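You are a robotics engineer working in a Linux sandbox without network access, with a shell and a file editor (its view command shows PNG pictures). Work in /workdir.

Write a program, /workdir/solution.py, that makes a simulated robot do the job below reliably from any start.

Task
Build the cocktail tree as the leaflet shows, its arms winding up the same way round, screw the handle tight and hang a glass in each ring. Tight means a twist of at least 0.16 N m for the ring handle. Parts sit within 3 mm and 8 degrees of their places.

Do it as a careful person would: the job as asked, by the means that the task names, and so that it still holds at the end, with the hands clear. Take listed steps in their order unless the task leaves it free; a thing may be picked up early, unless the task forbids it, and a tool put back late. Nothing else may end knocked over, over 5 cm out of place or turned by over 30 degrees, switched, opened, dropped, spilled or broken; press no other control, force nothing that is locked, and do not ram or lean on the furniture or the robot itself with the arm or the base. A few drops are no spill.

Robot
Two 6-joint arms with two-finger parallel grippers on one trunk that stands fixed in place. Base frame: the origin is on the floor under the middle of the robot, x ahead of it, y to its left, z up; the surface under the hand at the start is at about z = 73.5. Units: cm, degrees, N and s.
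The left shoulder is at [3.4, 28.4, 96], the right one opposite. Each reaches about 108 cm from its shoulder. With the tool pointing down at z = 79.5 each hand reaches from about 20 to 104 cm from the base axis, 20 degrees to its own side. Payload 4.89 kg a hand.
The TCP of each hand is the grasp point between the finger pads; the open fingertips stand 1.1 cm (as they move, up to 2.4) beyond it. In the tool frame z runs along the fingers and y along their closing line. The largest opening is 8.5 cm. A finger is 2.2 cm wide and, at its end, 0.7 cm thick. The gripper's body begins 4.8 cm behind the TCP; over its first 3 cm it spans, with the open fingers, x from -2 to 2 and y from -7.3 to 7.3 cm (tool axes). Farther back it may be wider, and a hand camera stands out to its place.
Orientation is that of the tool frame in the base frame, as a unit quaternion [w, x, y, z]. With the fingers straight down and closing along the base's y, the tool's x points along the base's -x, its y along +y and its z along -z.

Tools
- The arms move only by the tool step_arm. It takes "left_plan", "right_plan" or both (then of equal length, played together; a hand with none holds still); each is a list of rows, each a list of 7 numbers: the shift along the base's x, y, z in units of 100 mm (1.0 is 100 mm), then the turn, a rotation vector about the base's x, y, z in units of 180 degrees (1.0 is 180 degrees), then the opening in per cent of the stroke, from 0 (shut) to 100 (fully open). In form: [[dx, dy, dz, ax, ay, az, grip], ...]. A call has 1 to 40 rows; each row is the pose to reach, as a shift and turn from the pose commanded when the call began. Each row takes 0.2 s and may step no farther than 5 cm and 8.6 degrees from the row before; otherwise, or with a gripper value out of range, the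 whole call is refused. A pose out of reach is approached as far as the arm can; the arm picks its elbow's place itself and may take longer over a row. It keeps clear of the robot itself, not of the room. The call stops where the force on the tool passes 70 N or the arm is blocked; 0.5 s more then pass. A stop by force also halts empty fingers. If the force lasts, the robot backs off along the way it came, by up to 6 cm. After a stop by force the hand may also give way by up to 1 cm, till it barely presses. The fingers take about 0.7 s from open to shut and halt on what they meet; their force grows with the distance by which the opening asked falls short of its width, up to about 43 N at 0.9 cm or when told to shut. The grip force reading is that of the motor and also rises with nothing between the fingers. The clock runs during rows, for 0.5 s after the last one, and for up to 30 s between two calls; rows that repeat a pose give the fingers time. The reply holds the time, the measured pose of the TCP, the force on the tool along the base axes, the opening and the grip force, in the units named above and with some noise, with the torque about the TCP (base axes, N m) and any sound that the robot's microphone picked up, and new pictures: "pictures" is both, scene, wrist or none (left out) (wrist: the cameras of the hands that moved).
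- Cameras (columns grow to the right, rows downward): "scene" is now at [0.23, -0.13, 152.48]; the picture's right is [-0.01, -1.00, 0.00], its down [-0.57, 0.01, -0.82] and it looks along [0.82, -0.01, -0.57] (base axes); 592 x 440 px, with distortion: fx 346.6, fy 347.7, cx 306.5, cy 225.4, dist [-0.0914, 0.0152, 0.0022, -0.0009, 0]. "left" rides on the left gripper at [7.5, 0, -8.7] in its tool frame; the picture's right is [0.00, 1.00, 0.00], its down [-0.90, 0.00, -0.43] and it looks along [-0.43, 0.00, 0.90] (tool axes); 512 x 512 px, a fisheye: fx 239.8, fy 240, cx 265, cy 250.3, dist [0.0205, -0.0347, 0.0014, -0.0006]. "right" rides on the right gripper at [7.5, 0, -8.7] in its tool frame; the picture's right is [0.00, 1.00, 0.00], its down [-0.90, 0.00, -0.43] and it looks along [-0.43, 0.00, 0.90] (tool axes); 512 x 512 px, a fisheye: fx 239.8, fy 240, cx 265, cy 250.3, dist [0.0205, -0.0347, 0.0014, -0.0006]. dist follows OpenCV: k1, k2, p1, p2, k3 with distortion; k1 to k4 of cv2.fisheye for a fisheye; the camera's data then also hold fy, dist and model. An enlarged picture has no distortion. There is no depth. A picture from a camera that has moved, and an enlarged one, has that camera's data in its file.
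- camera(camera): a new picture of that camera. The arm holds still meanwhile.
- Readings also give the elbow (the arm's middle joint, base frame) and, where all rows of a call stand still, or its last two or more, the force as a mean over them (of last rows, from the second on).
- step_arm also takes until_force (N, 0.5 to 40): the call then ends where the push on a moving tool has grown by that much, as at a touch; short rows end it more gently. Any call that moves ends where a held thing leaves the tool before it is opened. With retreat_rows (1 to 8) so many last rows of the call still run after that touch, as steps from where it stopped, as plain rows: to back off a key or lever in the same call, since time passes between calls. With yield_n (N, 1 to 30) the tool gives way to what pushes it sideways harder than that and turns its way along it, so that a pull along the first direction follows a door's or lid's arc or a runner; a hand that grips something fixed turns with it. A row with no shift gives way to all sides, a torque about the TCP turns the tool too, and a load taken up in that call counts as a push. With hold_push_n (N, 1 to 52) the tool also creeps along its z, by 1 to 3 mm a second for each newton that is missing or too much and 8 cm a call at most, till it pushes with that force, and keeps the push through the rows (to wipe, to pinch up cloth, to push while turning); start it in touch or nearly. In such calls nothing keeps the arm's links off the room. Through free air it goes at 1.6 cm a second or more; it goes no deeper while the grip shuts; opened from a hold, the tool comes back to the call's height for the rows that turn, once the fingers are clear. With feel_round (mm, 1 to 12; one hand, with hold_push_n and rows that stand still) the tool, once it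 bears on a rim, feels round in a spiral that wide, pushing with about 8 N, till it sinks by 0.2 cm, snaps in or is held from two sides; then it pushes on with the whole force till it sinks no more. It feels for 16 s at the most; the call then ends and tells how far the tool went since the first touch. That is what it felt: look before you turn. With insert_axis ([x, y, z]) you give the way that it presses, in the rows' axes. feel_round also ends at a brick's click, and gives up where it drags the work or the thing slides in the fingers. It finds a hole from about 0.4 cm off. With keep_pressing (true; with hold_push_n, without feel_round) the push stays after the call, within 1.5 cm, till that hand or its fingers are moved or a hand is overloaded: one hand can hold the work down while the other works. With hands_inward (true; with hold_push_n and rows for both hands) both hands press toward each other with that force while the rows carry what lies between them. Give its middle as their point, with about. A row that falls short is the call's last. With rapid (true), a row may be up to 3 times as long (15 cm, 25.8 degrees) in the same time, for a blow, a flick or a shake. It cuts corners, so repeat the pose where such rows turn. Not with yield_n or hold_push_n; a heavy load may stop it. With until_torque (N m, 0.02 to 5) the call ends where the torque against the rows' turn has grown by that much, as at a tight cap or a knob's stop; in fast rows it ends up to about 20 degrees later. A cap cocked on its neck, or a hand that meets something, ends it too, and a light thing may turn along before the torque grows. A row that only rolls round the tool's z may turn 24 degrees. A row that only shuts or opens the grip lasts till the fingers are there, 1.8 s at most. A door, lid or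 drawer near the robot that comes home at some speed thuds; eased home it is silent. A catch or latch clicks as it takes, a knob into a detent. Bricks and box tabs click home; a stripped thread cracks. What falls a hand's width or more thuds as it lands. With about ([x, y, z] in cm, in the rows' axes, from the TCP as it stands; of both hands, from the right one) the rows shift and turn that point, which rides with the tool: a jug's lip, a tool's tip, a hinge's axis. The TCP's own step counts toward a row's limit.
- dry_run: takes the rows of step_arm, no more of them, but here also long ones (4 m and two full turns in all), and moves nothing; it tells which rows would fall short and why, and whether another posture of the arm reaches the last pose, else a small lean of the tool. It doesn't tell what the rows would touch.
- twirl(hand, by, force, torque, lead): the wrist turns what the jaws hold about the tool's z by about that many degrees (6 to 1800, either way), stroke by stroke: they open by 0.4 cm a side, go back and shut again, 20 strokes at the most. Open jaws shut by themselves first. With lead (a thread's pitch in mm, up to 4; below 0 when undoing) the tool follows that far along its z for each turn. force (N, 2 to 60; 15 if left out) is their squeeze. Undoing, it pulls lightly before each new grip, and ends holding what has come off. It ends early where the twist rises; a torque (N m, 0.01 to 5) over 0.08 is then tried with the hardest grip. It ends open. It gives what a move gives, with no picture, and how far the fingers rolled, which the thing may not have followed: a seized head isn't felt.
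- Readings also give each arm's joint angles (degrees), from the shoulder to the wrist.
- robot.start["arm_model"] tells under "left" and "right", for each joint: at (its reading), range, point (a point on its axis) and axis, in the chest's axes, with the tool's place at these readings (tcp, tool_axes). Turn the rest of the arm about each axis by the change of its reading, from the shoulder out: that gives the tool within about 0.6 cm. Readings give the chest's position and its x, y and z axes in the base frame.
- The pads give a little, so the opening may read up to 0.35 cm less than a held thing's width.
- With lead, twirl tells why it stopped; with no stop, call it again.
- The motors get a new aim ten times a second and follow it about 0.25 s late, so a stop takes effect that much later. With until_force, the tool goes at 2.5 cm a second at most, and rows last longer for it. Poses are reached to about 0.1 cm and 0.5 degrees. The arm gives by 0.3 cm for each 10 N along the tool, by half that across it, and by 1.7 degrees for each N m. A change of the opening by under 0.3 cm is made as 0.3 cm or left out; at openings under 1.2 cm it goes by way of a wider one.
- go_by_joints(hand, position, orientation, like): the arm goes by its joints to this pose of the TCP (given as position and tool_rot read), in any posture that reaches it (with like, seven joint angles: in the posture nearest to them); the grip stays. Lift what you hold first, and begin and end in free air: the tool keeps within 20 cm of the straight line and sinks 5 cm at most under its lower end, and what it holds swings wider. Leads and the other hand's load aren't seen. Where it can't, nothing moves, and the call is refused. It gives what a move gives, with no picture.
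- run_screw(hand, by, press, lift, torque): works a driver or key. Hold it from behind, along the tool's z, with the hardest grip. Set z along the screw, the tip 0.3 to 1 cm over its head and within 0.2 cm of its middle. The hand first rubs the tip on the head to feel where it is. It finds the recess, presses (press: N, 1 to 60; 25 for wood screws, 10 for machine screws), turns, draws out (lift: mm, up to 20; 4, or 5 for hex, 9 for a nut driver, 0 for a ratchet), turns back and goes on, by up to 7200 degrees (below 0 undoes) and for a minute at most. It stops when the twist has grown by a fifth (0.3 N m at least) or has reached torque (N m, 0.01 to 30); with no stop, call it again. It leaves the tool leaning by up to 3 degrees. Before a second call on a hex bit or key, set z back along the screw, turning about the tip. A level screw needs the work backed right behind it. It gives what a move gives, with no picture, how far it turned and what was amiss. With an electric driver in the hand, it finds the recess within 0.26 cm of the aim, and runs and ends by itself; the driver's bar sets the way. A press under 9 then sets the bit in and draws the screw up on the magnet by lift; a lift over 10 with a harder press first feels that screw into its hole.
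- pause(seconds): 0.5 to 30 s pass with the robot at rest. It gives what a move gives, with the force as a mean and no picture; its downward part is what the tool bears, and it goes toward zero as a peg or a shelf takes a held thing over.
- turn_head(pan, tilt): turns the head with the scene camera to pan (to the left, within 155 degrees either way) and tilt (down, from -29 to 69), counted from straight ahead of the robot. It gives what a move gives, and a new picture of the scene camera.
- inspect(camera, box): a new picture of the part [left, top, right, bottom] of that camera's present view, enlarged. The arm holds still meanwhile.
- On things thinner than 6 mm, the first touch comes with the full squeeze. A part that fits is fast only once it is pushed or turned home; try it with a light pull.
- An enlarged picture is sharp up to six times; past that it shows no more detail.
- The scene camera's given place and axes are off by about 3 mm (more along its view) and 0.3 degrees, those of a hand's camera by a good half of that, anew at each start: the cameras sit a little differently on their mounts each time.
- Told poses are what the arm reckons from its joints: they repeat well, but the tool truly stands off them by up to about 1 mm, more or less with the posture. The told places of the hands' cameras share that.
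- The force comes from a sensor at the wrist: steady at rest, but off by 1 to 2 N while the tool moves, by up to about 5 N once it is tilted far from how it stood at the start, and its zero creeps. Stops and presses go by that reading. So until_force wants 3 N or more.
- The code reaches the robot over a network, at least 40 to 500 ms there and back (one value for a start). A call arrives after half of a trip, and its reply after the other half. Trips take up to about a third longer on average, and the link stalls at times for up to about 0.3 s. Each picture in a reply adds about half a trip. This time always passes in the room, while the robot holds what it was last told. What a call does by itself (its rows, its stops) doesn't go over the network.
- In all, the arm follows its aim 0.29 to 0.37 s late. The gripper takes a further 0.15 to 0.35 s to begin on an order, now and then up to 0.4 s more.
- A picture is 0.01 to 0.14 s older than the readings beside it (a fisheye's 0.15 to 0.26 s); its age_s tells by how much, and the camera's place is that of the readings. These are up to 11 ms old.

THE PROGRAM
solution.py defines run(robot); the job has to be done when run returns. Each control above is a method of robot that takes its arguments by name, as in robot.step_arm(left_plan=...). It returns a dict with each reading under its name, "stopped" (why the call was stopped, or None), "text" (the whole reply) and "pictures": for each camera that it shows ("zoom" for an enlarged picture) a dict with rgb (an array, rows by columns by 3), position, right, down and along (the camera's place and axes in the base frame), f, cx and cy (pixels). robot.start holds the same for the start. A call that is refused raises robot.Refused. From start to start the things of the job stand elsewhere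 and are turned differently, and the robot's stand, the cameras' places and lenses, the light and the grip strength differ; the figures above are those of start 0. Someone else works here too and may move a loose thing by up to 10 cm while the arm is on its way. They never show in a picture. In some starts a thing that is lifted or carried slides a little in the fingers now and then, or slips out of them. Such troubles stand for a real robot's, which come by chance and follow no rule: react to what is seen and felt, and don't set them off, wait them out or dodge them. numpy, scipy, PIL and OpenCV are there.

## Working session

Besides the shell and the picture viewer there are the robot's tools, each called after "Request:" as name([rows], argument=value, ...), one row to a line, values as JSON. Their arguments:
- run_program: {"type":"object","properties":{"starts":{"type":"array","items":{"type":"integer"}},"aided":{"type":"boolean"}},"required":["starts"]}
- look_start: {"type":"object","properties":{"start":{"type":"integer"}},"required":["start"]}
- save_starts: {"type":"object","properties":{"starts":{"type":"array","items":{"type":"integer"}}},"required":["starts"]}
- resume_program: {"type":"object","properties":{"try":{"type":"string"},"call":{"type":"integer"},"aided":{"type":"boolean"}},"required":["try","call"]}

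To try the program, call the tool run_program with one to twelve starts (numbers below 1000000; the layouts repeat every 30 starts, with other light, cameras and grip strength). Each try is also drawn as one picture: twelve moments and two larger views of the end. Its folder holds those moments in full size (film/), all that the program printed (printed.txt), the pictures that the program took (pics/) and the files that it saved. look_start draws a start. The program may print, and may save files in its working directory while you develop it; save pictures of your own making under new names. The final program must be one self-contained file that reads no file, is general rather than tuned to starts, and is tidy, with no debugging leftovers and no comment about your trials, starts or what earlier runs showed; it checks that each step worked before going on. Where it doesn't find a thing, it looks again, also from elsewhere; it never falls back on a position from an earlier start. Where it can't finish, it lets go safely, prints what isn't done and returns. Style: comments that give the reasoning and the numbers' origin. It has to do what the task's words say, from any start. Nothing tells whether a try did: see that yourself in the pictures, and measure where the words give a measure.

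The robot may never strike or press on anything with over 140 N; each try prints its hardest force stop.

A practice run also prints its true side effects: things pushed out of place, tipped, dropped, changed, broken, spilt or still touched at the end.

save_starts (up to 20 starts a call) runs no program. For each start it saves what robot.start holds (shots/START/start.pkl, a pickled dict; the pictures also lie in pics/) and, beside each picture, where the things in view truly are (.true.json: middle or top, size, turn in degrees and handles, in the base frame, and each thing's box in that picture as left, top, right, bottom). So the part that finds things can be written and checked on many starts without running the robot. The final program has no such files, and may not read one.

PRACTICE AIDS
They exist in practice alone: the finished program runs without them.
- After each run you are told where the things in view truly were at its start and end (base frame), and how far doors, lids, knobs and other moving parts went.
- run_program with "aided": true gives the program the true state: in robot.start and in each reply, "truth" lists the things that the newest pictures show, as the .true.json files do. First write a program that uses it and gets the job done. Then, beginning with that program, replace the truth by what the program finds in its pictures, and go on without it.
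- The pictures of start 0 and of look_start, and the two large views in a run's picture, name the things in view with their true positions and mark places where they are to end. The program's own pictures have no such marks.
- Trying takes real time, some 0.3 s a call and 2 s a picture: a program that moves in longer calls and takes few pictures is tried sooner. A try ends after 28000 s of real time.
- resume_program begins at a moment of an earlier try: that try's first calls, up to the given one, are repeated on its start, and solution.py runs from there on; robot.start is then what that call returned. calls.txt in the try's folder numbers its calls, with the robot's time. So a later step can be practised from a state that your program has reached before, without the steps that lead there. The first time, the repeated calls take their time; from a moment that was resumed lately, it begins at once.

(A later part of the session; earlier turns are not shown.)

```bash
cd /workdir; mkdir -p tmp; python3 -c "
import pickle,numpy as np
from PIL import Image
for k in range(3):
    ims=[]
    for s in range(k*10,k*10+10):
        d=pickle.load(open(f'shots/{s}/start.pkl','rb'))
        im=Image.fromarray(d['pictures']['scene']['rgb'])
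        print(s,im.size,d['pictures']['scene']['f'],d['pictures']['left']['rgb'].shape,d['pictures']['left']['f'],d['pictures']['left']['model'])
        ims.append(im.resize((592,440)))
    M=Image.new('RGB',(592*3,440*4))
    for i,im in enumerate(ims): M.paste(im,((i%3)*592,(i//3)*440))
    M.save(f'tmp/scenes{k}.png')
"
```

```text
0 (592, 440) 346.6 (512, 512, 3) 239.8 fisheye
1 (592, 440) 348.9 (512, 512, 3) 239.8 fisheye
2 (592, 440) 293.4 (512, 512, 3) 239.8 fisheye
3 (592, 440) 292.8 (512, 512, 3) 239.8 fisheye
4 (592, 440) 323.5 (512, 512, 3) 239.8 fisheye
5 (592, 440) 312.1 (512, 512, 3) 239.8 fisheye
6 (592, 440) 343.1 (512, 512, 3) 239.8 fisheye
7 (592, 440) 330.2 (512, 512, 3) 239.8 fisheye
8 (592, 440) 339.2 (512, 512, 3) 239.8 fisheye
9 (592, 440) 294.0 (512, 512, 3) 239.8 fisheye
10 (592, 440) 318.9 (512, 512, 3) 239.8 fisheye
11 (592, 440) 347.8 (512, 512, 3) 239.8 fisheye
12 (592, 440) 293.0 (512, 512, 3) 239.8 fisheye
13 (592, 440) 320.2 (512, 512, 3) 239.8 fisheye
14 (592, 440) 306.3 (512, 512, 3) 239.8 fisheye
15 (592, 440) 352.4 (512, 512, 3) 239.8 fisheye
16 (592, 440) 324.6 (512, 512, 3) 239.8 fisheye
17 (592, 440) 286.4 (512, 512, 3) 239.8 fisheye
18 (592, 440) 270.8 (512, 512, 3) 239.8 fisheye
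19 (592, 440) 351.2 (512, 512, 3) 239.8 fisheye
20 (592, 440) 266.7 (512, 512, 3) 239.8 fisheye
21 (592, 440) 329.4 (512, 512, 3) 239.8 fisheye
22 (592, 440) 337.9 (512, 512, 3) 239.8 fisheye
23 (592, 440) 264.7 (512, 512, 3) 239.8 fisheye
24 (592, 440) 333.1 (512, 512, 3) 239.8 fisheye
25 (592, 440) 287.8 (512, 512, 3) 239.8 fisheye
26 (592, 440) 320.1 (512, 512, 3) 239.8 fisheye
27 (592, 440) 328.0 (512, 512, 3) 239.8 fisheye
28 (592, 440) 314.3 (512, 512, 3) 239.8 fisheye
29 (592, 440) 284.7 (512, 512, 3) 239.8 fisheye
```

View /workdir/tmp/scenes0.png

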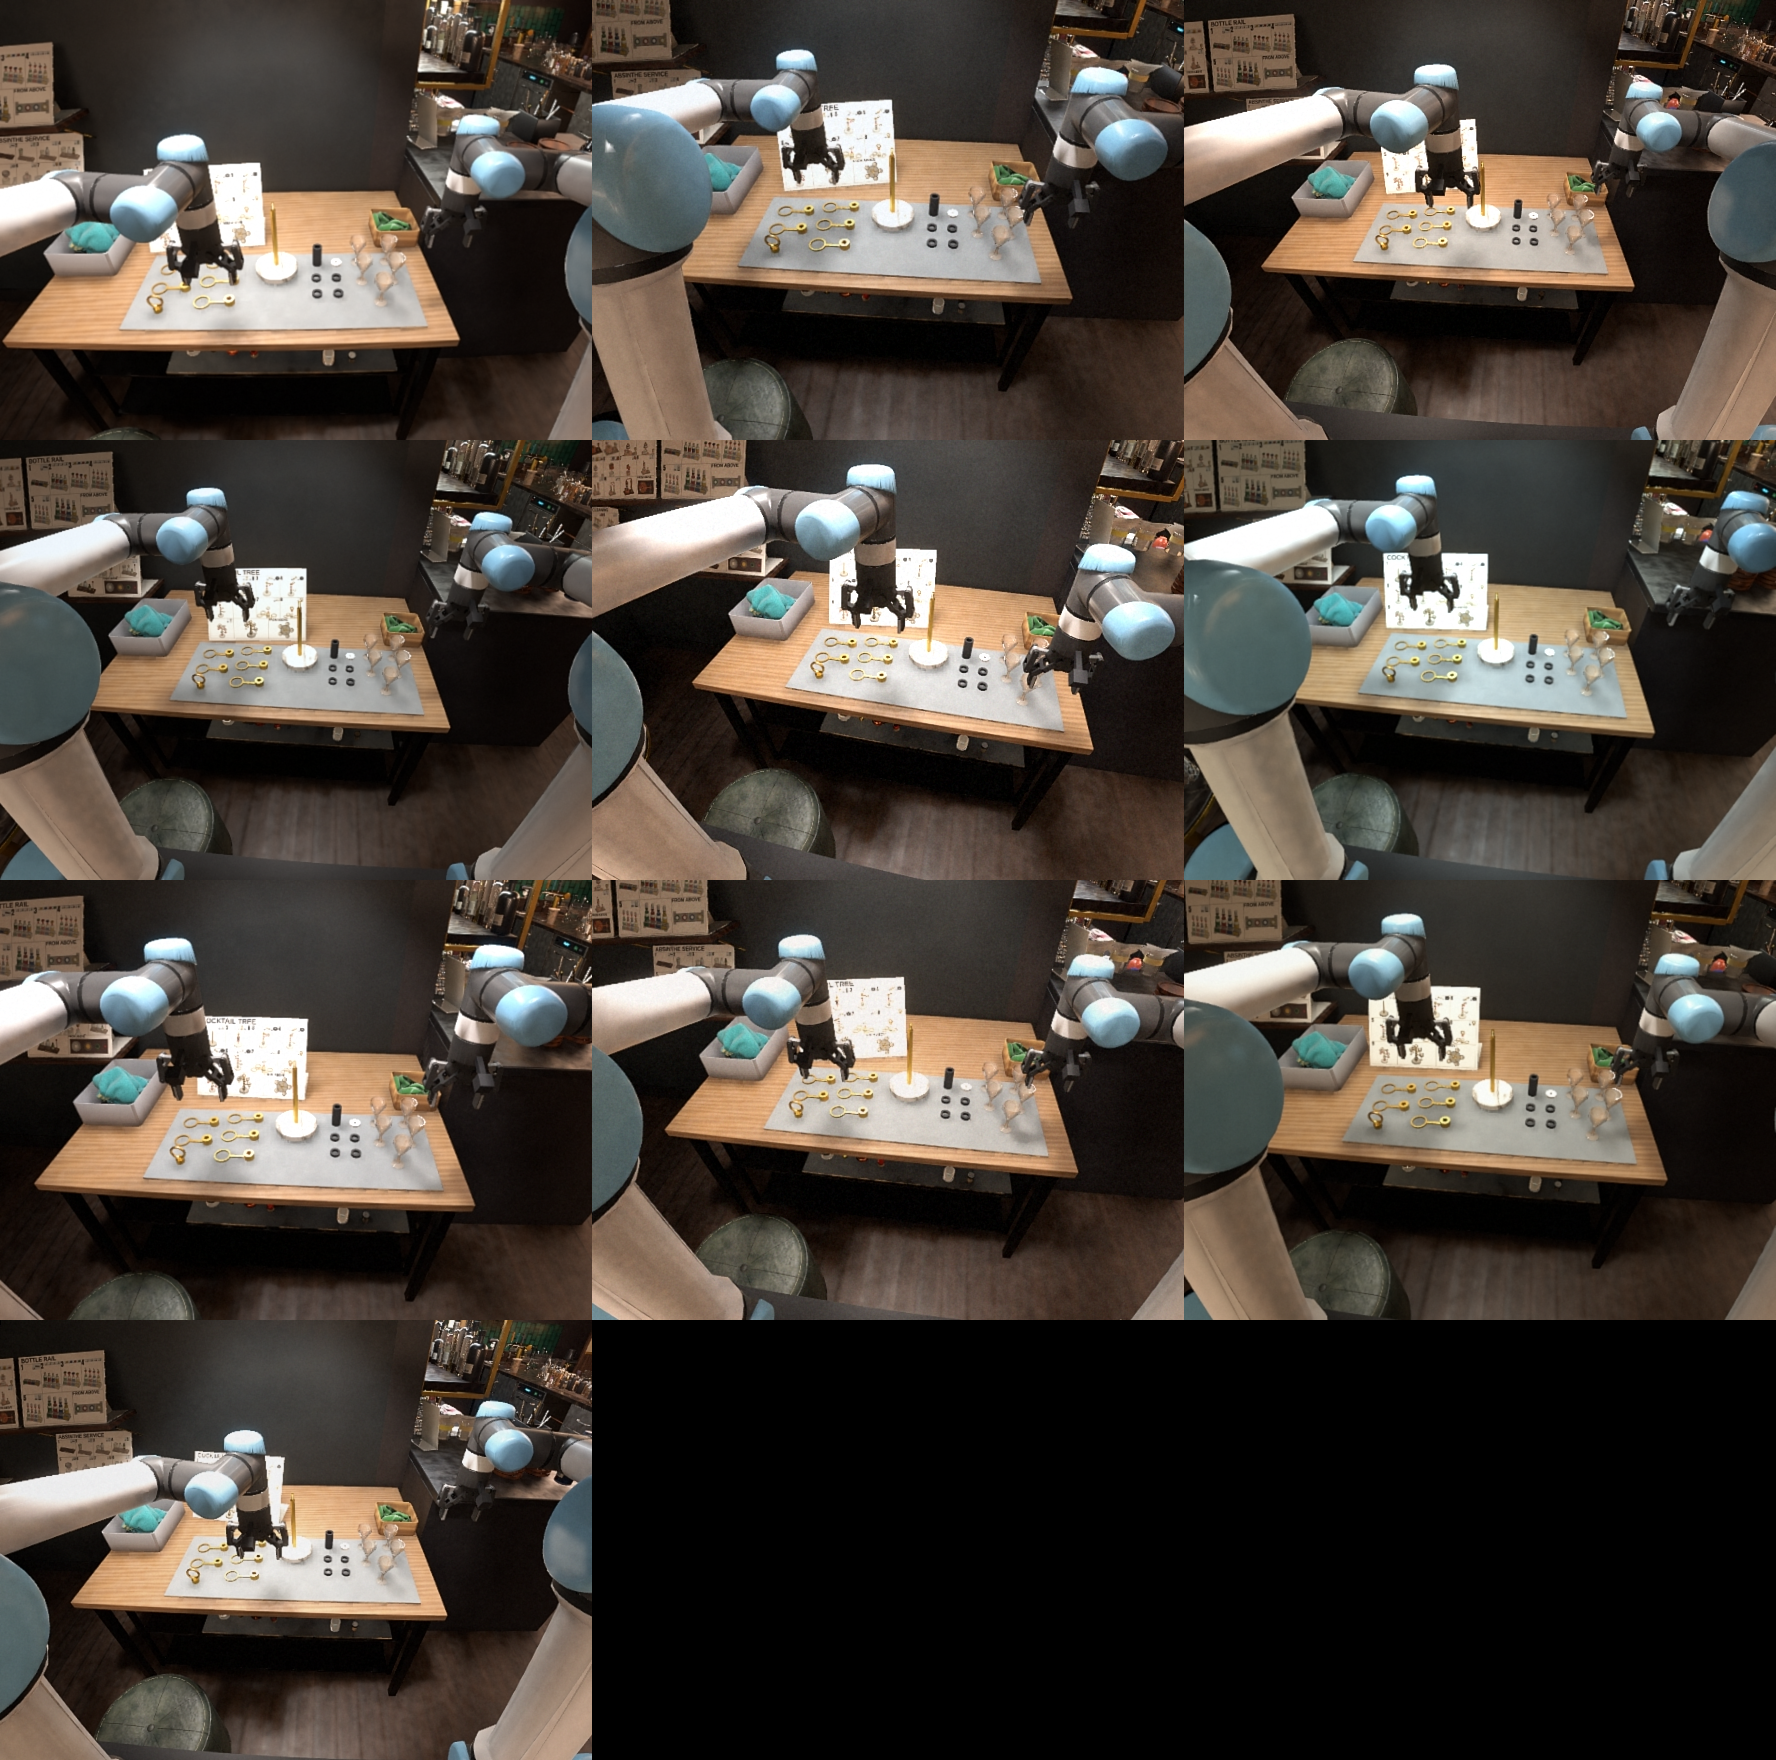

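```bash
cd /workdir; python3 -c "
import json,pickle
S={}
for s in range(30):
    th=set()
    for c in ['scene','left','right']:
        for t in json.load(open(f'shots/{s}/pics/000_{c}.true.json'))['things']:
            th.add((t['name'],tuple(t['centre']),t['yaw']))
    S.setdefault(frozenset(th),[]).append(s)
print(list(S.values()))
"
```

```text
[[0, 1, 2, 3, 4, 5, 6, 7, 8, 9, 10, 11, 12, 13, 14, 15, 16, 17, 18, 19, 20, 21, 22, 23, 24, 25, 26, 27, 28, 29]]
```

```bash
cd /workdir; cat > lib_dev.py <<'EOF'
import numpy as np, cv2, pickle
from scipy.spatial.transform import Rotation as Rot
def q2R(q): return Rot.from_quat([q[1],q[2],q[3],q[0]]).as_matrix()
def project(p, X):
    X=np.atleast_2d(X)-np.asarray(p['position'])
    c=np.stack([X@np.asarray(p['right']),X@np.asarray(p['down']),X@np.asarray(p['along'])],1)
    m=p.get('model'); d=p.get('dist'); fy=p.get('fy',p['f'])
    if m=='fisheye':
        r=np.hypot(c[:,0],c[:,1]); th=np.arctan2(r,c[:,2]); t2=th*th
        td=th*(1+d[0]*t2+d[1]*t2**2+d[2]*t2**3+d[3]*t2**4); s=td/np.maximum(r,1e-9)
        x,y=c[:,0]*s,c[:,1]*s
    else:
        x,y=c[:,0]/c[:,2],c[:,1]/c[:,2]
        if d is not None and m is not None:
            r2=x*x+y*y; k=1+d[0]*r2+d[1]*r2**2+d[4]*r2**3
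            x,y=x*k+2*d[2]*x*y+d[3]*(r2+2*x*x), y*k+d[2]*(r2+2*y*y)+2*d[3]*x*y
    return np.stack([p['f']*x+p['cx'],fy*y+p['cy']],1)
EOF
cat lib_dev.py > solution.py; cat >> solution.py <<'EOF'
def run(robot):
    s=robot.start
    lp=np.array(s['left_position'])
    d=(np.array([55,50,105])-lp)/10
    n=10
    r=robot.step_arm(left_plan=[[*(d*(i+1)/n),0,0,0,100] for i in range(n)])
    print(r['text'])
    r=robot.turn_head(pan=10,tilt=32)
    print(r['text'])
    p=r['pictures']['scene']
    def zoom(X,half):
        u=project(p,X)[0]
        box=[int(u[0]-half),int(u[1]-half*0.75),int(u[0]+half),int(u[1]+half*0.75)]
        z=robot.inspect(camera='scene',box=box)
        print(z['text'],{k:(v if k!='rgb' else v.shape) for k,v in z['pictures']['zoom'].items()})
    zoom([102,27,86],65)
    zoom([102,35,92],35)
    zoom([102,20,92],35)
    zoom([102,35,80],35)
    zoom([102,20,80],35)
    zoom([85,8,84],60)
    zoom([80,35,76],60)
    zoom([80,-15,78],60)
EOF
```

```text
(no output)
```

Request:
run_program(starts=[0])

```text
start 0: the program ran to its end; ended at 6 s after 10 calls; force stops 0; side effects: none; picture: runs/004_start0/film.png
truly, at the start (base frame, cm): long sleeve middle [90.3, -4.5, 78.1], turned -90.0 degrees; ring arm middle [90.8, 27.2, 75.4], turned 90.0 degrees; cordial glass middle [90.8, -18.0, 79.4], turned -90.0 degrees; short spacer middle [82.8, -4.0, 74.9], turned -90.0 degrees; ring arm middle [81.8, 27.2, 75.4], turned 90.0 degrees; cordial glass middle [90.8, -28.0, 79.4], turned -90.0 degrees; short spacer middle [75.8, -4.0, 74.9], turned -90.0 degrees; ring arm middle [72.8, 27.2, 75.4], turned 90.0 degrees; cordial glass middle [81.3, -18.5, 79.4], turned -90.0 degrees; short spacer middle [75.8, -10.5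, 74.9], turned -90.0 degrees; ring arm middle [87.8, 42.2, 75.4], turned 90.0 degrees; cordial glass middle [81.3, -28.5, 79.4], turned -90.0 degrees; short spacer middle [82.8, -10.5, 74.9], turned -90.0 degrees; ring arm middle [78.8, 42.2, 75.4], turned 90.0 degrees; cordial glass middle [72.3, -23.0, 79.4], turned -90.0 degrees; top collar middle [90.3, -11.0, 74.8], turned -90.0 degrees
truly, at the end (base frame, cm): long sleeve middle [90.3, -4.5, 78.1], turned -90.0 degrees; ring arm middle [90.8, 27.2, 75.4], turned 90.0 degrees; cordial glass middle [90.8, -18.0, 79.4], turned -90.0 degrees; short spacer middle [82.8, -4.0, 74.9], turned -90.0 degrees; ring arm middle [81.8, 27.2, 75.4], turned 90.0 degrees; cordial glass middle [90.8, -28.0, 79.4], turned -90.0 degrees; short spacer middle [75.8, -4.0, 74.9], turned -90.0 degrees; ring arm middle [72.8, 27.2, 75.4], turned 90.0 degrees; cordial glass middle [81.3, -18.5, 79.4], turned -90.0 degrees; short spacer middle [75.8, -10.5, 74.9], turned -90.0 degrees; ring arm middle [87.8, 42.2, 75.4], turned 90.0 degrees; cordial glass middle [81.3, -28.5, 79.4], turned -90.0 degrees; short spacer middle [82.8, -10.5, 74.9], turned -90.0 degrees; ring arm middle [78.8, 42.2, 75.4], turned 90.0 degrees; cordial glass middle [72.3, -23.0, 79.4], turned -90.0 degrees; top collar middle [90.3, -11.0, 74.8], turned -90.0 degrees
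.0, 0.0, 0.0], [0.0, 1.0, 0.0], [0.0, 0.0, 1.0]]
head pan, tilt: [10.0, 32.0]
4.51 times; it has an f, cx and cy of its own {'position': array([  0.21,   1.56, 152.85]), 'right': array([ 0.1743, -0.9847,  0.    ]), 'down': array([-0.5221, -0.0924, -0.8478]), 'along': array([ 0.8349,  0.1478, -0.5303]), 'f': 1564.3, 'cx': 389.4, 'cy': 210.5, 'age_s': 0.039, 'rgb': (444, 592, 3)}
8.36 times; it has an f, cx and cy of its own {'position': array([  0.21,   1.56, 152.85]), 'right': array([ 0.1744, -0.9847,  0.    ]), 'down': array([-0.5221, -0.0925, -0.8478]), 'along': array([ 0.8349,  0.1478, -0.5302]), 'f': 2897.3, 'cx': 661.3, 'cy': 339.2, 'age_s': 0.043, 'rgb': (444, 592, 3)}
8.39 times; it has an f, cx and cy of its own {'position': array([  0.21,   1.56, 152.85]), 'right': array([ 0.1744, -0.9847,  0.    ]), 'down': array([-0.5221, -0.0925, -0.8478]), 'along': array([ 0.8349,  0.1478, -0.5302]), 'f': 2907.6, 'cx': 308.5, 'cy': 305.1, 'age_s': 0.03, 'rgb': (444, 592, 3)}
8.41 times; it has an f, cx and cy of its own {'position': array([  0.21,   1.56, 152.85]), 'right': array([ 0.1744, -0.9847,  0.    ]), 'down': array([-0.5221, -0.0925, -0.8478]), 'along': array([ 0.8349,  0.1478, -0.5302]), 'f': 2914.0, 'cx': 646.1, 'cy': 99.2, 'age_s': 0.024, 'rgb': (444, 592, 3)}
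8.44 times; it has an f, cx and cy of its own {'position': array([  0.21,   1.56, 152.85]), 'right': array([ 0.1744, -0.9847,  0.    ]), 'down': array([-0.5221, -0.0925, -0.8478]), 'along': array([ 0.8349,  0.1478, -0.5302]), 'f': 2925.7, 'cx': 308.5, 'cy': 65.2, 'age_s': 0.037, 'rgb': (444, 592, 3)}
4.89 times; it has an f, cx and cy of its own {'position': array([  0.21,   1.56, 152.85]), 'right': array([ 0.1744, -0.9847,  0.    ]), 'down': array([-0.5221, -0.0925, -0.8478]), 'along': array([ 0.8349,  0.1478, -0.5302]), 'f': 1694.4, 'cx': 164.5, 'cy': 12.3, 'age_s': 0.028, 'rgb': (444, 592, 3)}
4.85 times; it has an f, cx and cy of its own {'position': array([  0.21,   1.56, 152.85]), 'right': array([ 0.1744, -0.9847,  0.    ]), 'down': array([-0.5221, -0.0925, -0.8478]), 'along': array([ 0.8349,  0.1478, -0.5302]), 'f': 1681.4, 'cx': 584.7, 'cy': -85.0, 'age_s': 0.032, 'rgb': (444, 592, 3)}
4.74 times; it has an f, cx and cy of its own {'position': array([  0.21,   1.56, 152.85]), 'right': array([ 0.1744, -0.9847,  0.    ]), 'down': array([-0.5221, -0.0925, -0.8478]), 'along': array([ 0.8349,  0.1478, -0.5302]), 'f': 1642.4, 'cx': -187.5, 'cy': -148.1, 'age_s': 0.036, 'rgb': (444, 592, 3)}
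```

```bash
cd /workdir; ls runs/004_start0 runs/004_start0/pics; cat runs/004_start0/calls.txt; head -30 runs/004_start0/printed.txt | cut -c1-300
```

```text
runs/004_start0:
calls.txt
film
film.png
pics
printed.txt
solution.py

runs/004_start0/pics:
000_left.json
000_left.png
000_right.json
000_right.png
000_scene.json
000_scene.png
002_scene.json
002_scene.png
003_zoom.json
003_zoom.png
004_zoom.json
004_zoom.png
005_zoom.json
005_zoom.png
006_zoom.json
006_zoom.png
007_zoom.json
007_zoom.png
008_zoom.json
008_zoom.png
009_zoom.json
009_zoom.png
010_zoom.json
010_zoom.png
1 2.7 s step_arm
2 4.1 s turn_head
3 4.2 s inspect
4 4.4 s inspect
5 4.6 s inspect
6 4.8 s inspect
7 5.0 s inspect
8 5.2 s inspect
9 5.3 s inspect
10 5.5 s inspect
clock: 2.7
left_position: [55.0, 50.06, 105.01]
left_tool_rot: [0.0, 0.0, 1.0, -0.001]
left_wrist_force: [0.4, -0.8, 0.2]
left_wrist_torque: [0.1, 0.01, -0.01]
left_width: 8.52
left_grasp_force: 0.0
left_joint angles: [-25.0, -0.3, 0.0, 104.0, 103.6, 89.9, -25.0]
left_elbow: [6.1, 41.31, 138.5]
right_position: [64.82, -34.74, 102.7]
right_tool_rot: [0.0, 0.0, 1.0, 0.0]
right_wrist_force: [0.6, -0.7, -0.2]
right_wrist_torque: [0.1, 0.08, 0.0]
right_width: 8.52
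right_grasp_force: 0.0
right_joint angles: [-6.0, 13.5, 0.0, 91.9, 105.5, 90.0, -6.0]
right_elbow: [15.89, -42.31, 137.31]
left joints allow a turn about the tool's z of: [150.0, -200.0]
chest position: [-0.0, 0.0, 96.0]
chest axes: [[1.0, 0.0, 0.0], [0.0, 1.0, 0.0], [0.0, 0.0, 1.0]]
head pan, tilt: [-0.8, 34.4]
clock: 4.1
left_position: [55.0, 50.01, 105.01]
left_tool_rot: [0.0, 0.0, 1.0, 0.001]
left_wrist_force: [0.5, -0.6, 0.0]
left_wrist_torque: [0.06, 0.04, 0.0]
left_width: 8.52
left_grasp_force: 0.1
left_joint angles: [-24.9, -0.4, 0.0, 104.1, 103.7, 90.1, -24.9]
left_elbow: [6.0, 41.3, 138.49]
```

```bash
cd /workdir; cat > mont.py <<'EOF'
import sys
from PIL import Image
def mont(files,out,cols=2,scale=1.0):
    ims=[Image.open(f).convert('RGB') if isinstance(f,str) else Image.fromarray(f) for f in files]
    ims=[im.resize((int(im.width*scale),int(im.height*scale)),Image.LANCZOS) for im in ims]
    w=max(i.width for i in ims);h=max(i.height for i in ims)
    M=Image.new('RGB',(w*cols,h*((len(ims)+cols-1)//cols)))
    for i,im in enumerate(ims): M.paste(im,((i%cols)*w,(i//cols)*h))
    M.save(out)
if __name__=='__main__':
    mont(sys.argv[4:],sys.argv[1],int(sys.argv[2]),float(sys.argv[3]))
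EOF
P=runs/004_start0/pics; python3 mont.py tmp/a.png 2 1.3 $P/004_zoom.png $P/005_zoom.png $P/006_zoom.png $P/007_zoom.png;  python3 mont.py tmp/b.png 2 1.3 $P/003_zoom.png $P/008_zoom.png $P/009_zoom.png $P/010_zoom.png
```

```text
(no output)
```

View /workdir/tmp/a.png

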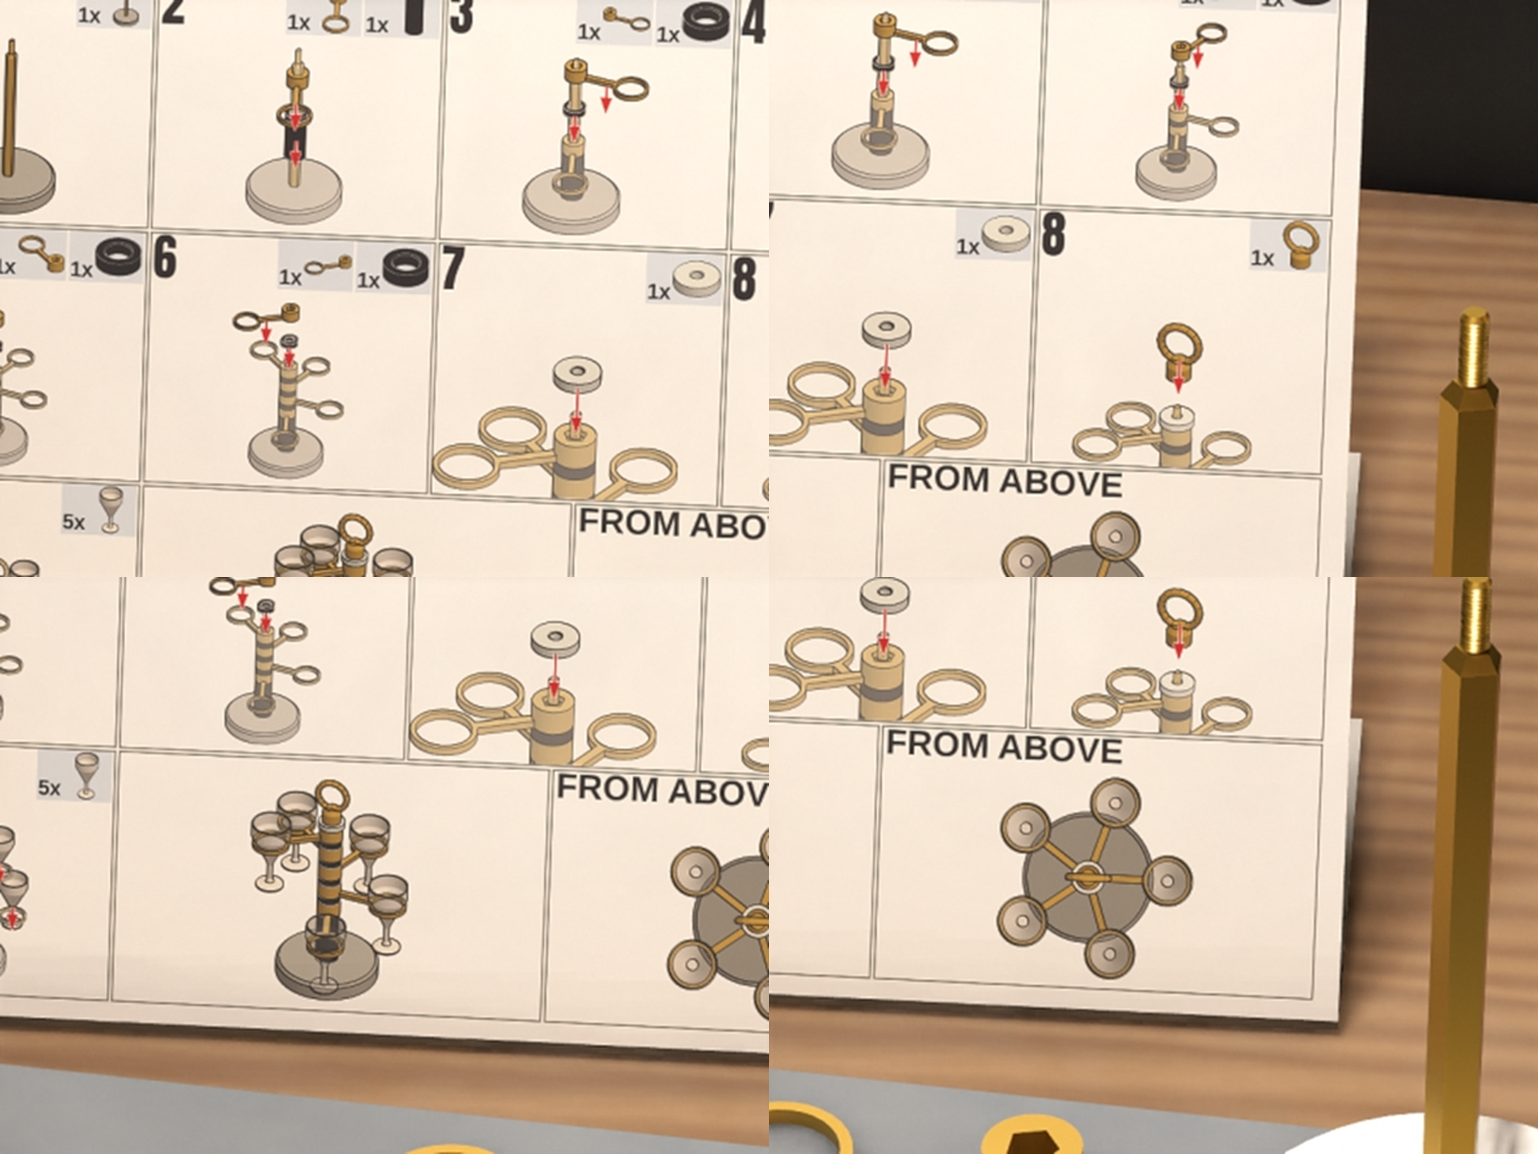

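View /workdir/tmp/b.png

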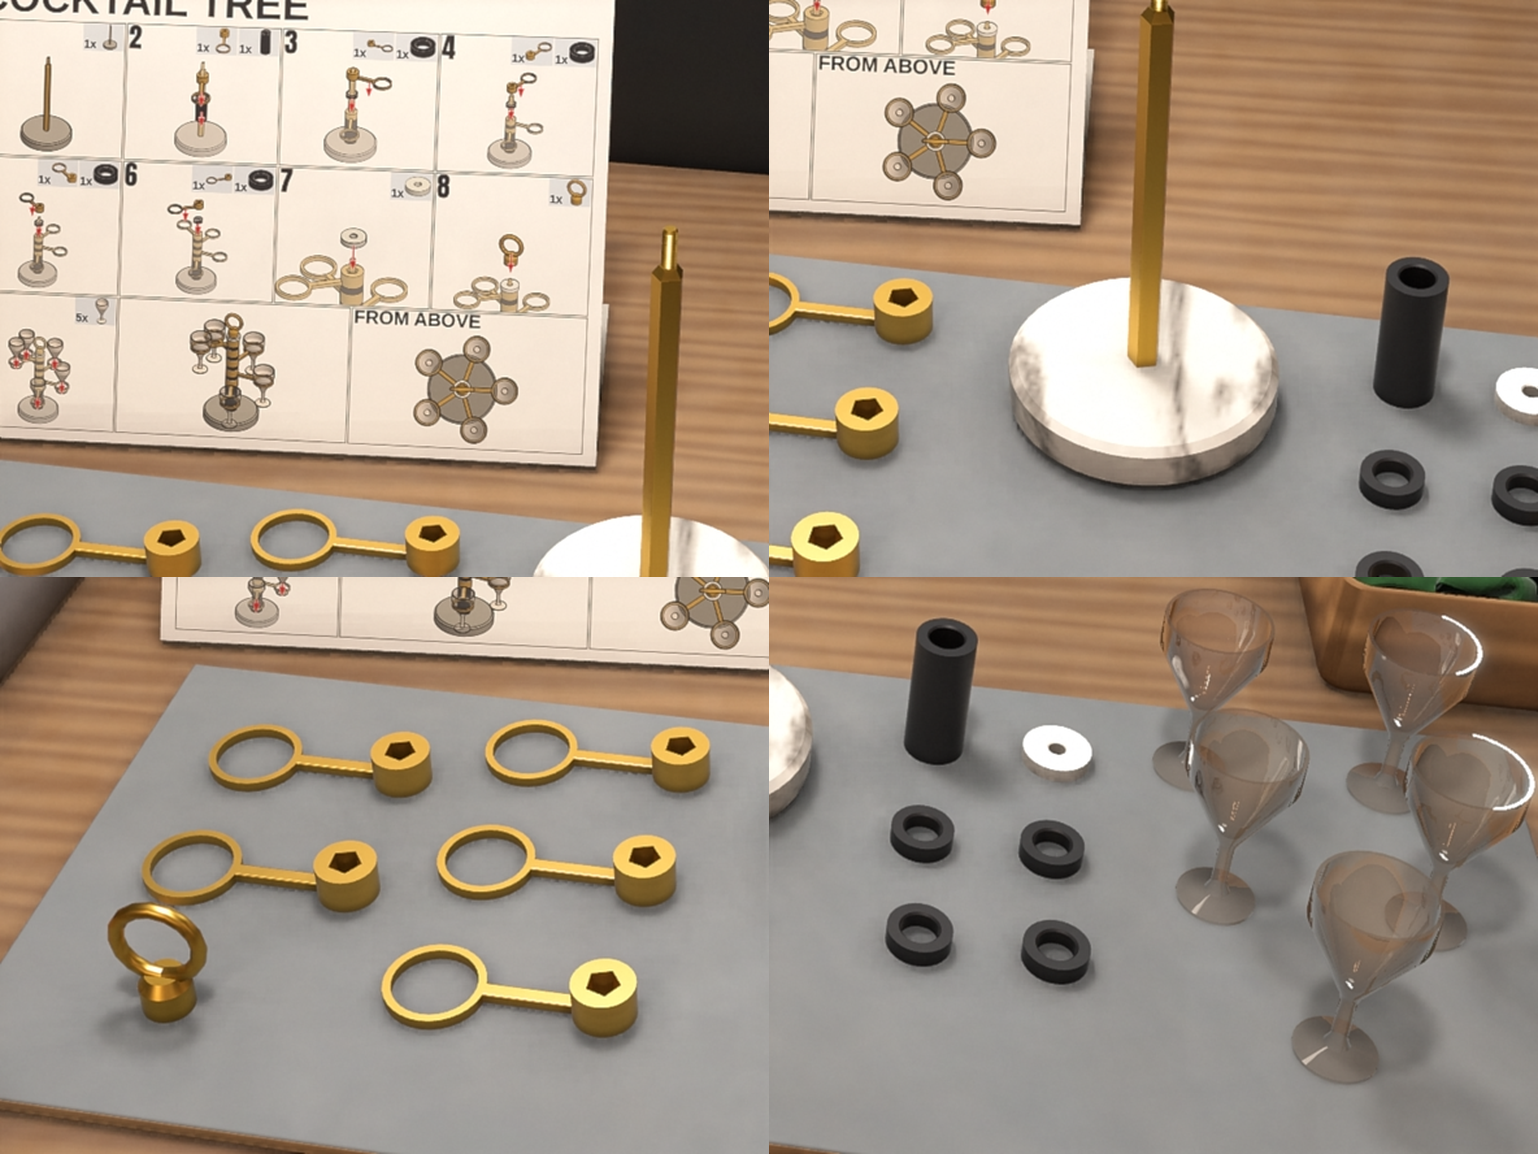

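```bash
cd /workdir; cat lib_dev.py > solution.py; cat >> solution.py <<'EOF'
def run(robot):
    s=robot.start
    lp=np.array(s['left_position']);rp=np.array(s['right_position'])
    d=(np.array([50,55,105])-lp)/10
    e=(np.array([50,-50,105])-rp)/10
    n=12
    r=robot.step_arm(left_plan=[[*(d*(i+1)/n),0,0,0,100] for i in range(n)],right_plan=[[*(e*(i+1)/n),0,0,0,100] for i in range(n)])
    r=robot.turn_head(pan=6,tilt=38)
    p=r['pictures']['scene']
    def zoom(X,half):
        u=project(p,X)[0]; half=half*p['f']/346
        box=[int(u[0]-half),int(u[1]-half*0.75),int(u[0]+half),int(u[1]+half*0.75)]
        z=robot.inspect(camera='scene',box=box)
    zoom([103,28,87],72)
    zoom([85,9,86],62)
    zoom([79,35,76],65)
EOF
```

```text
(no output)
```

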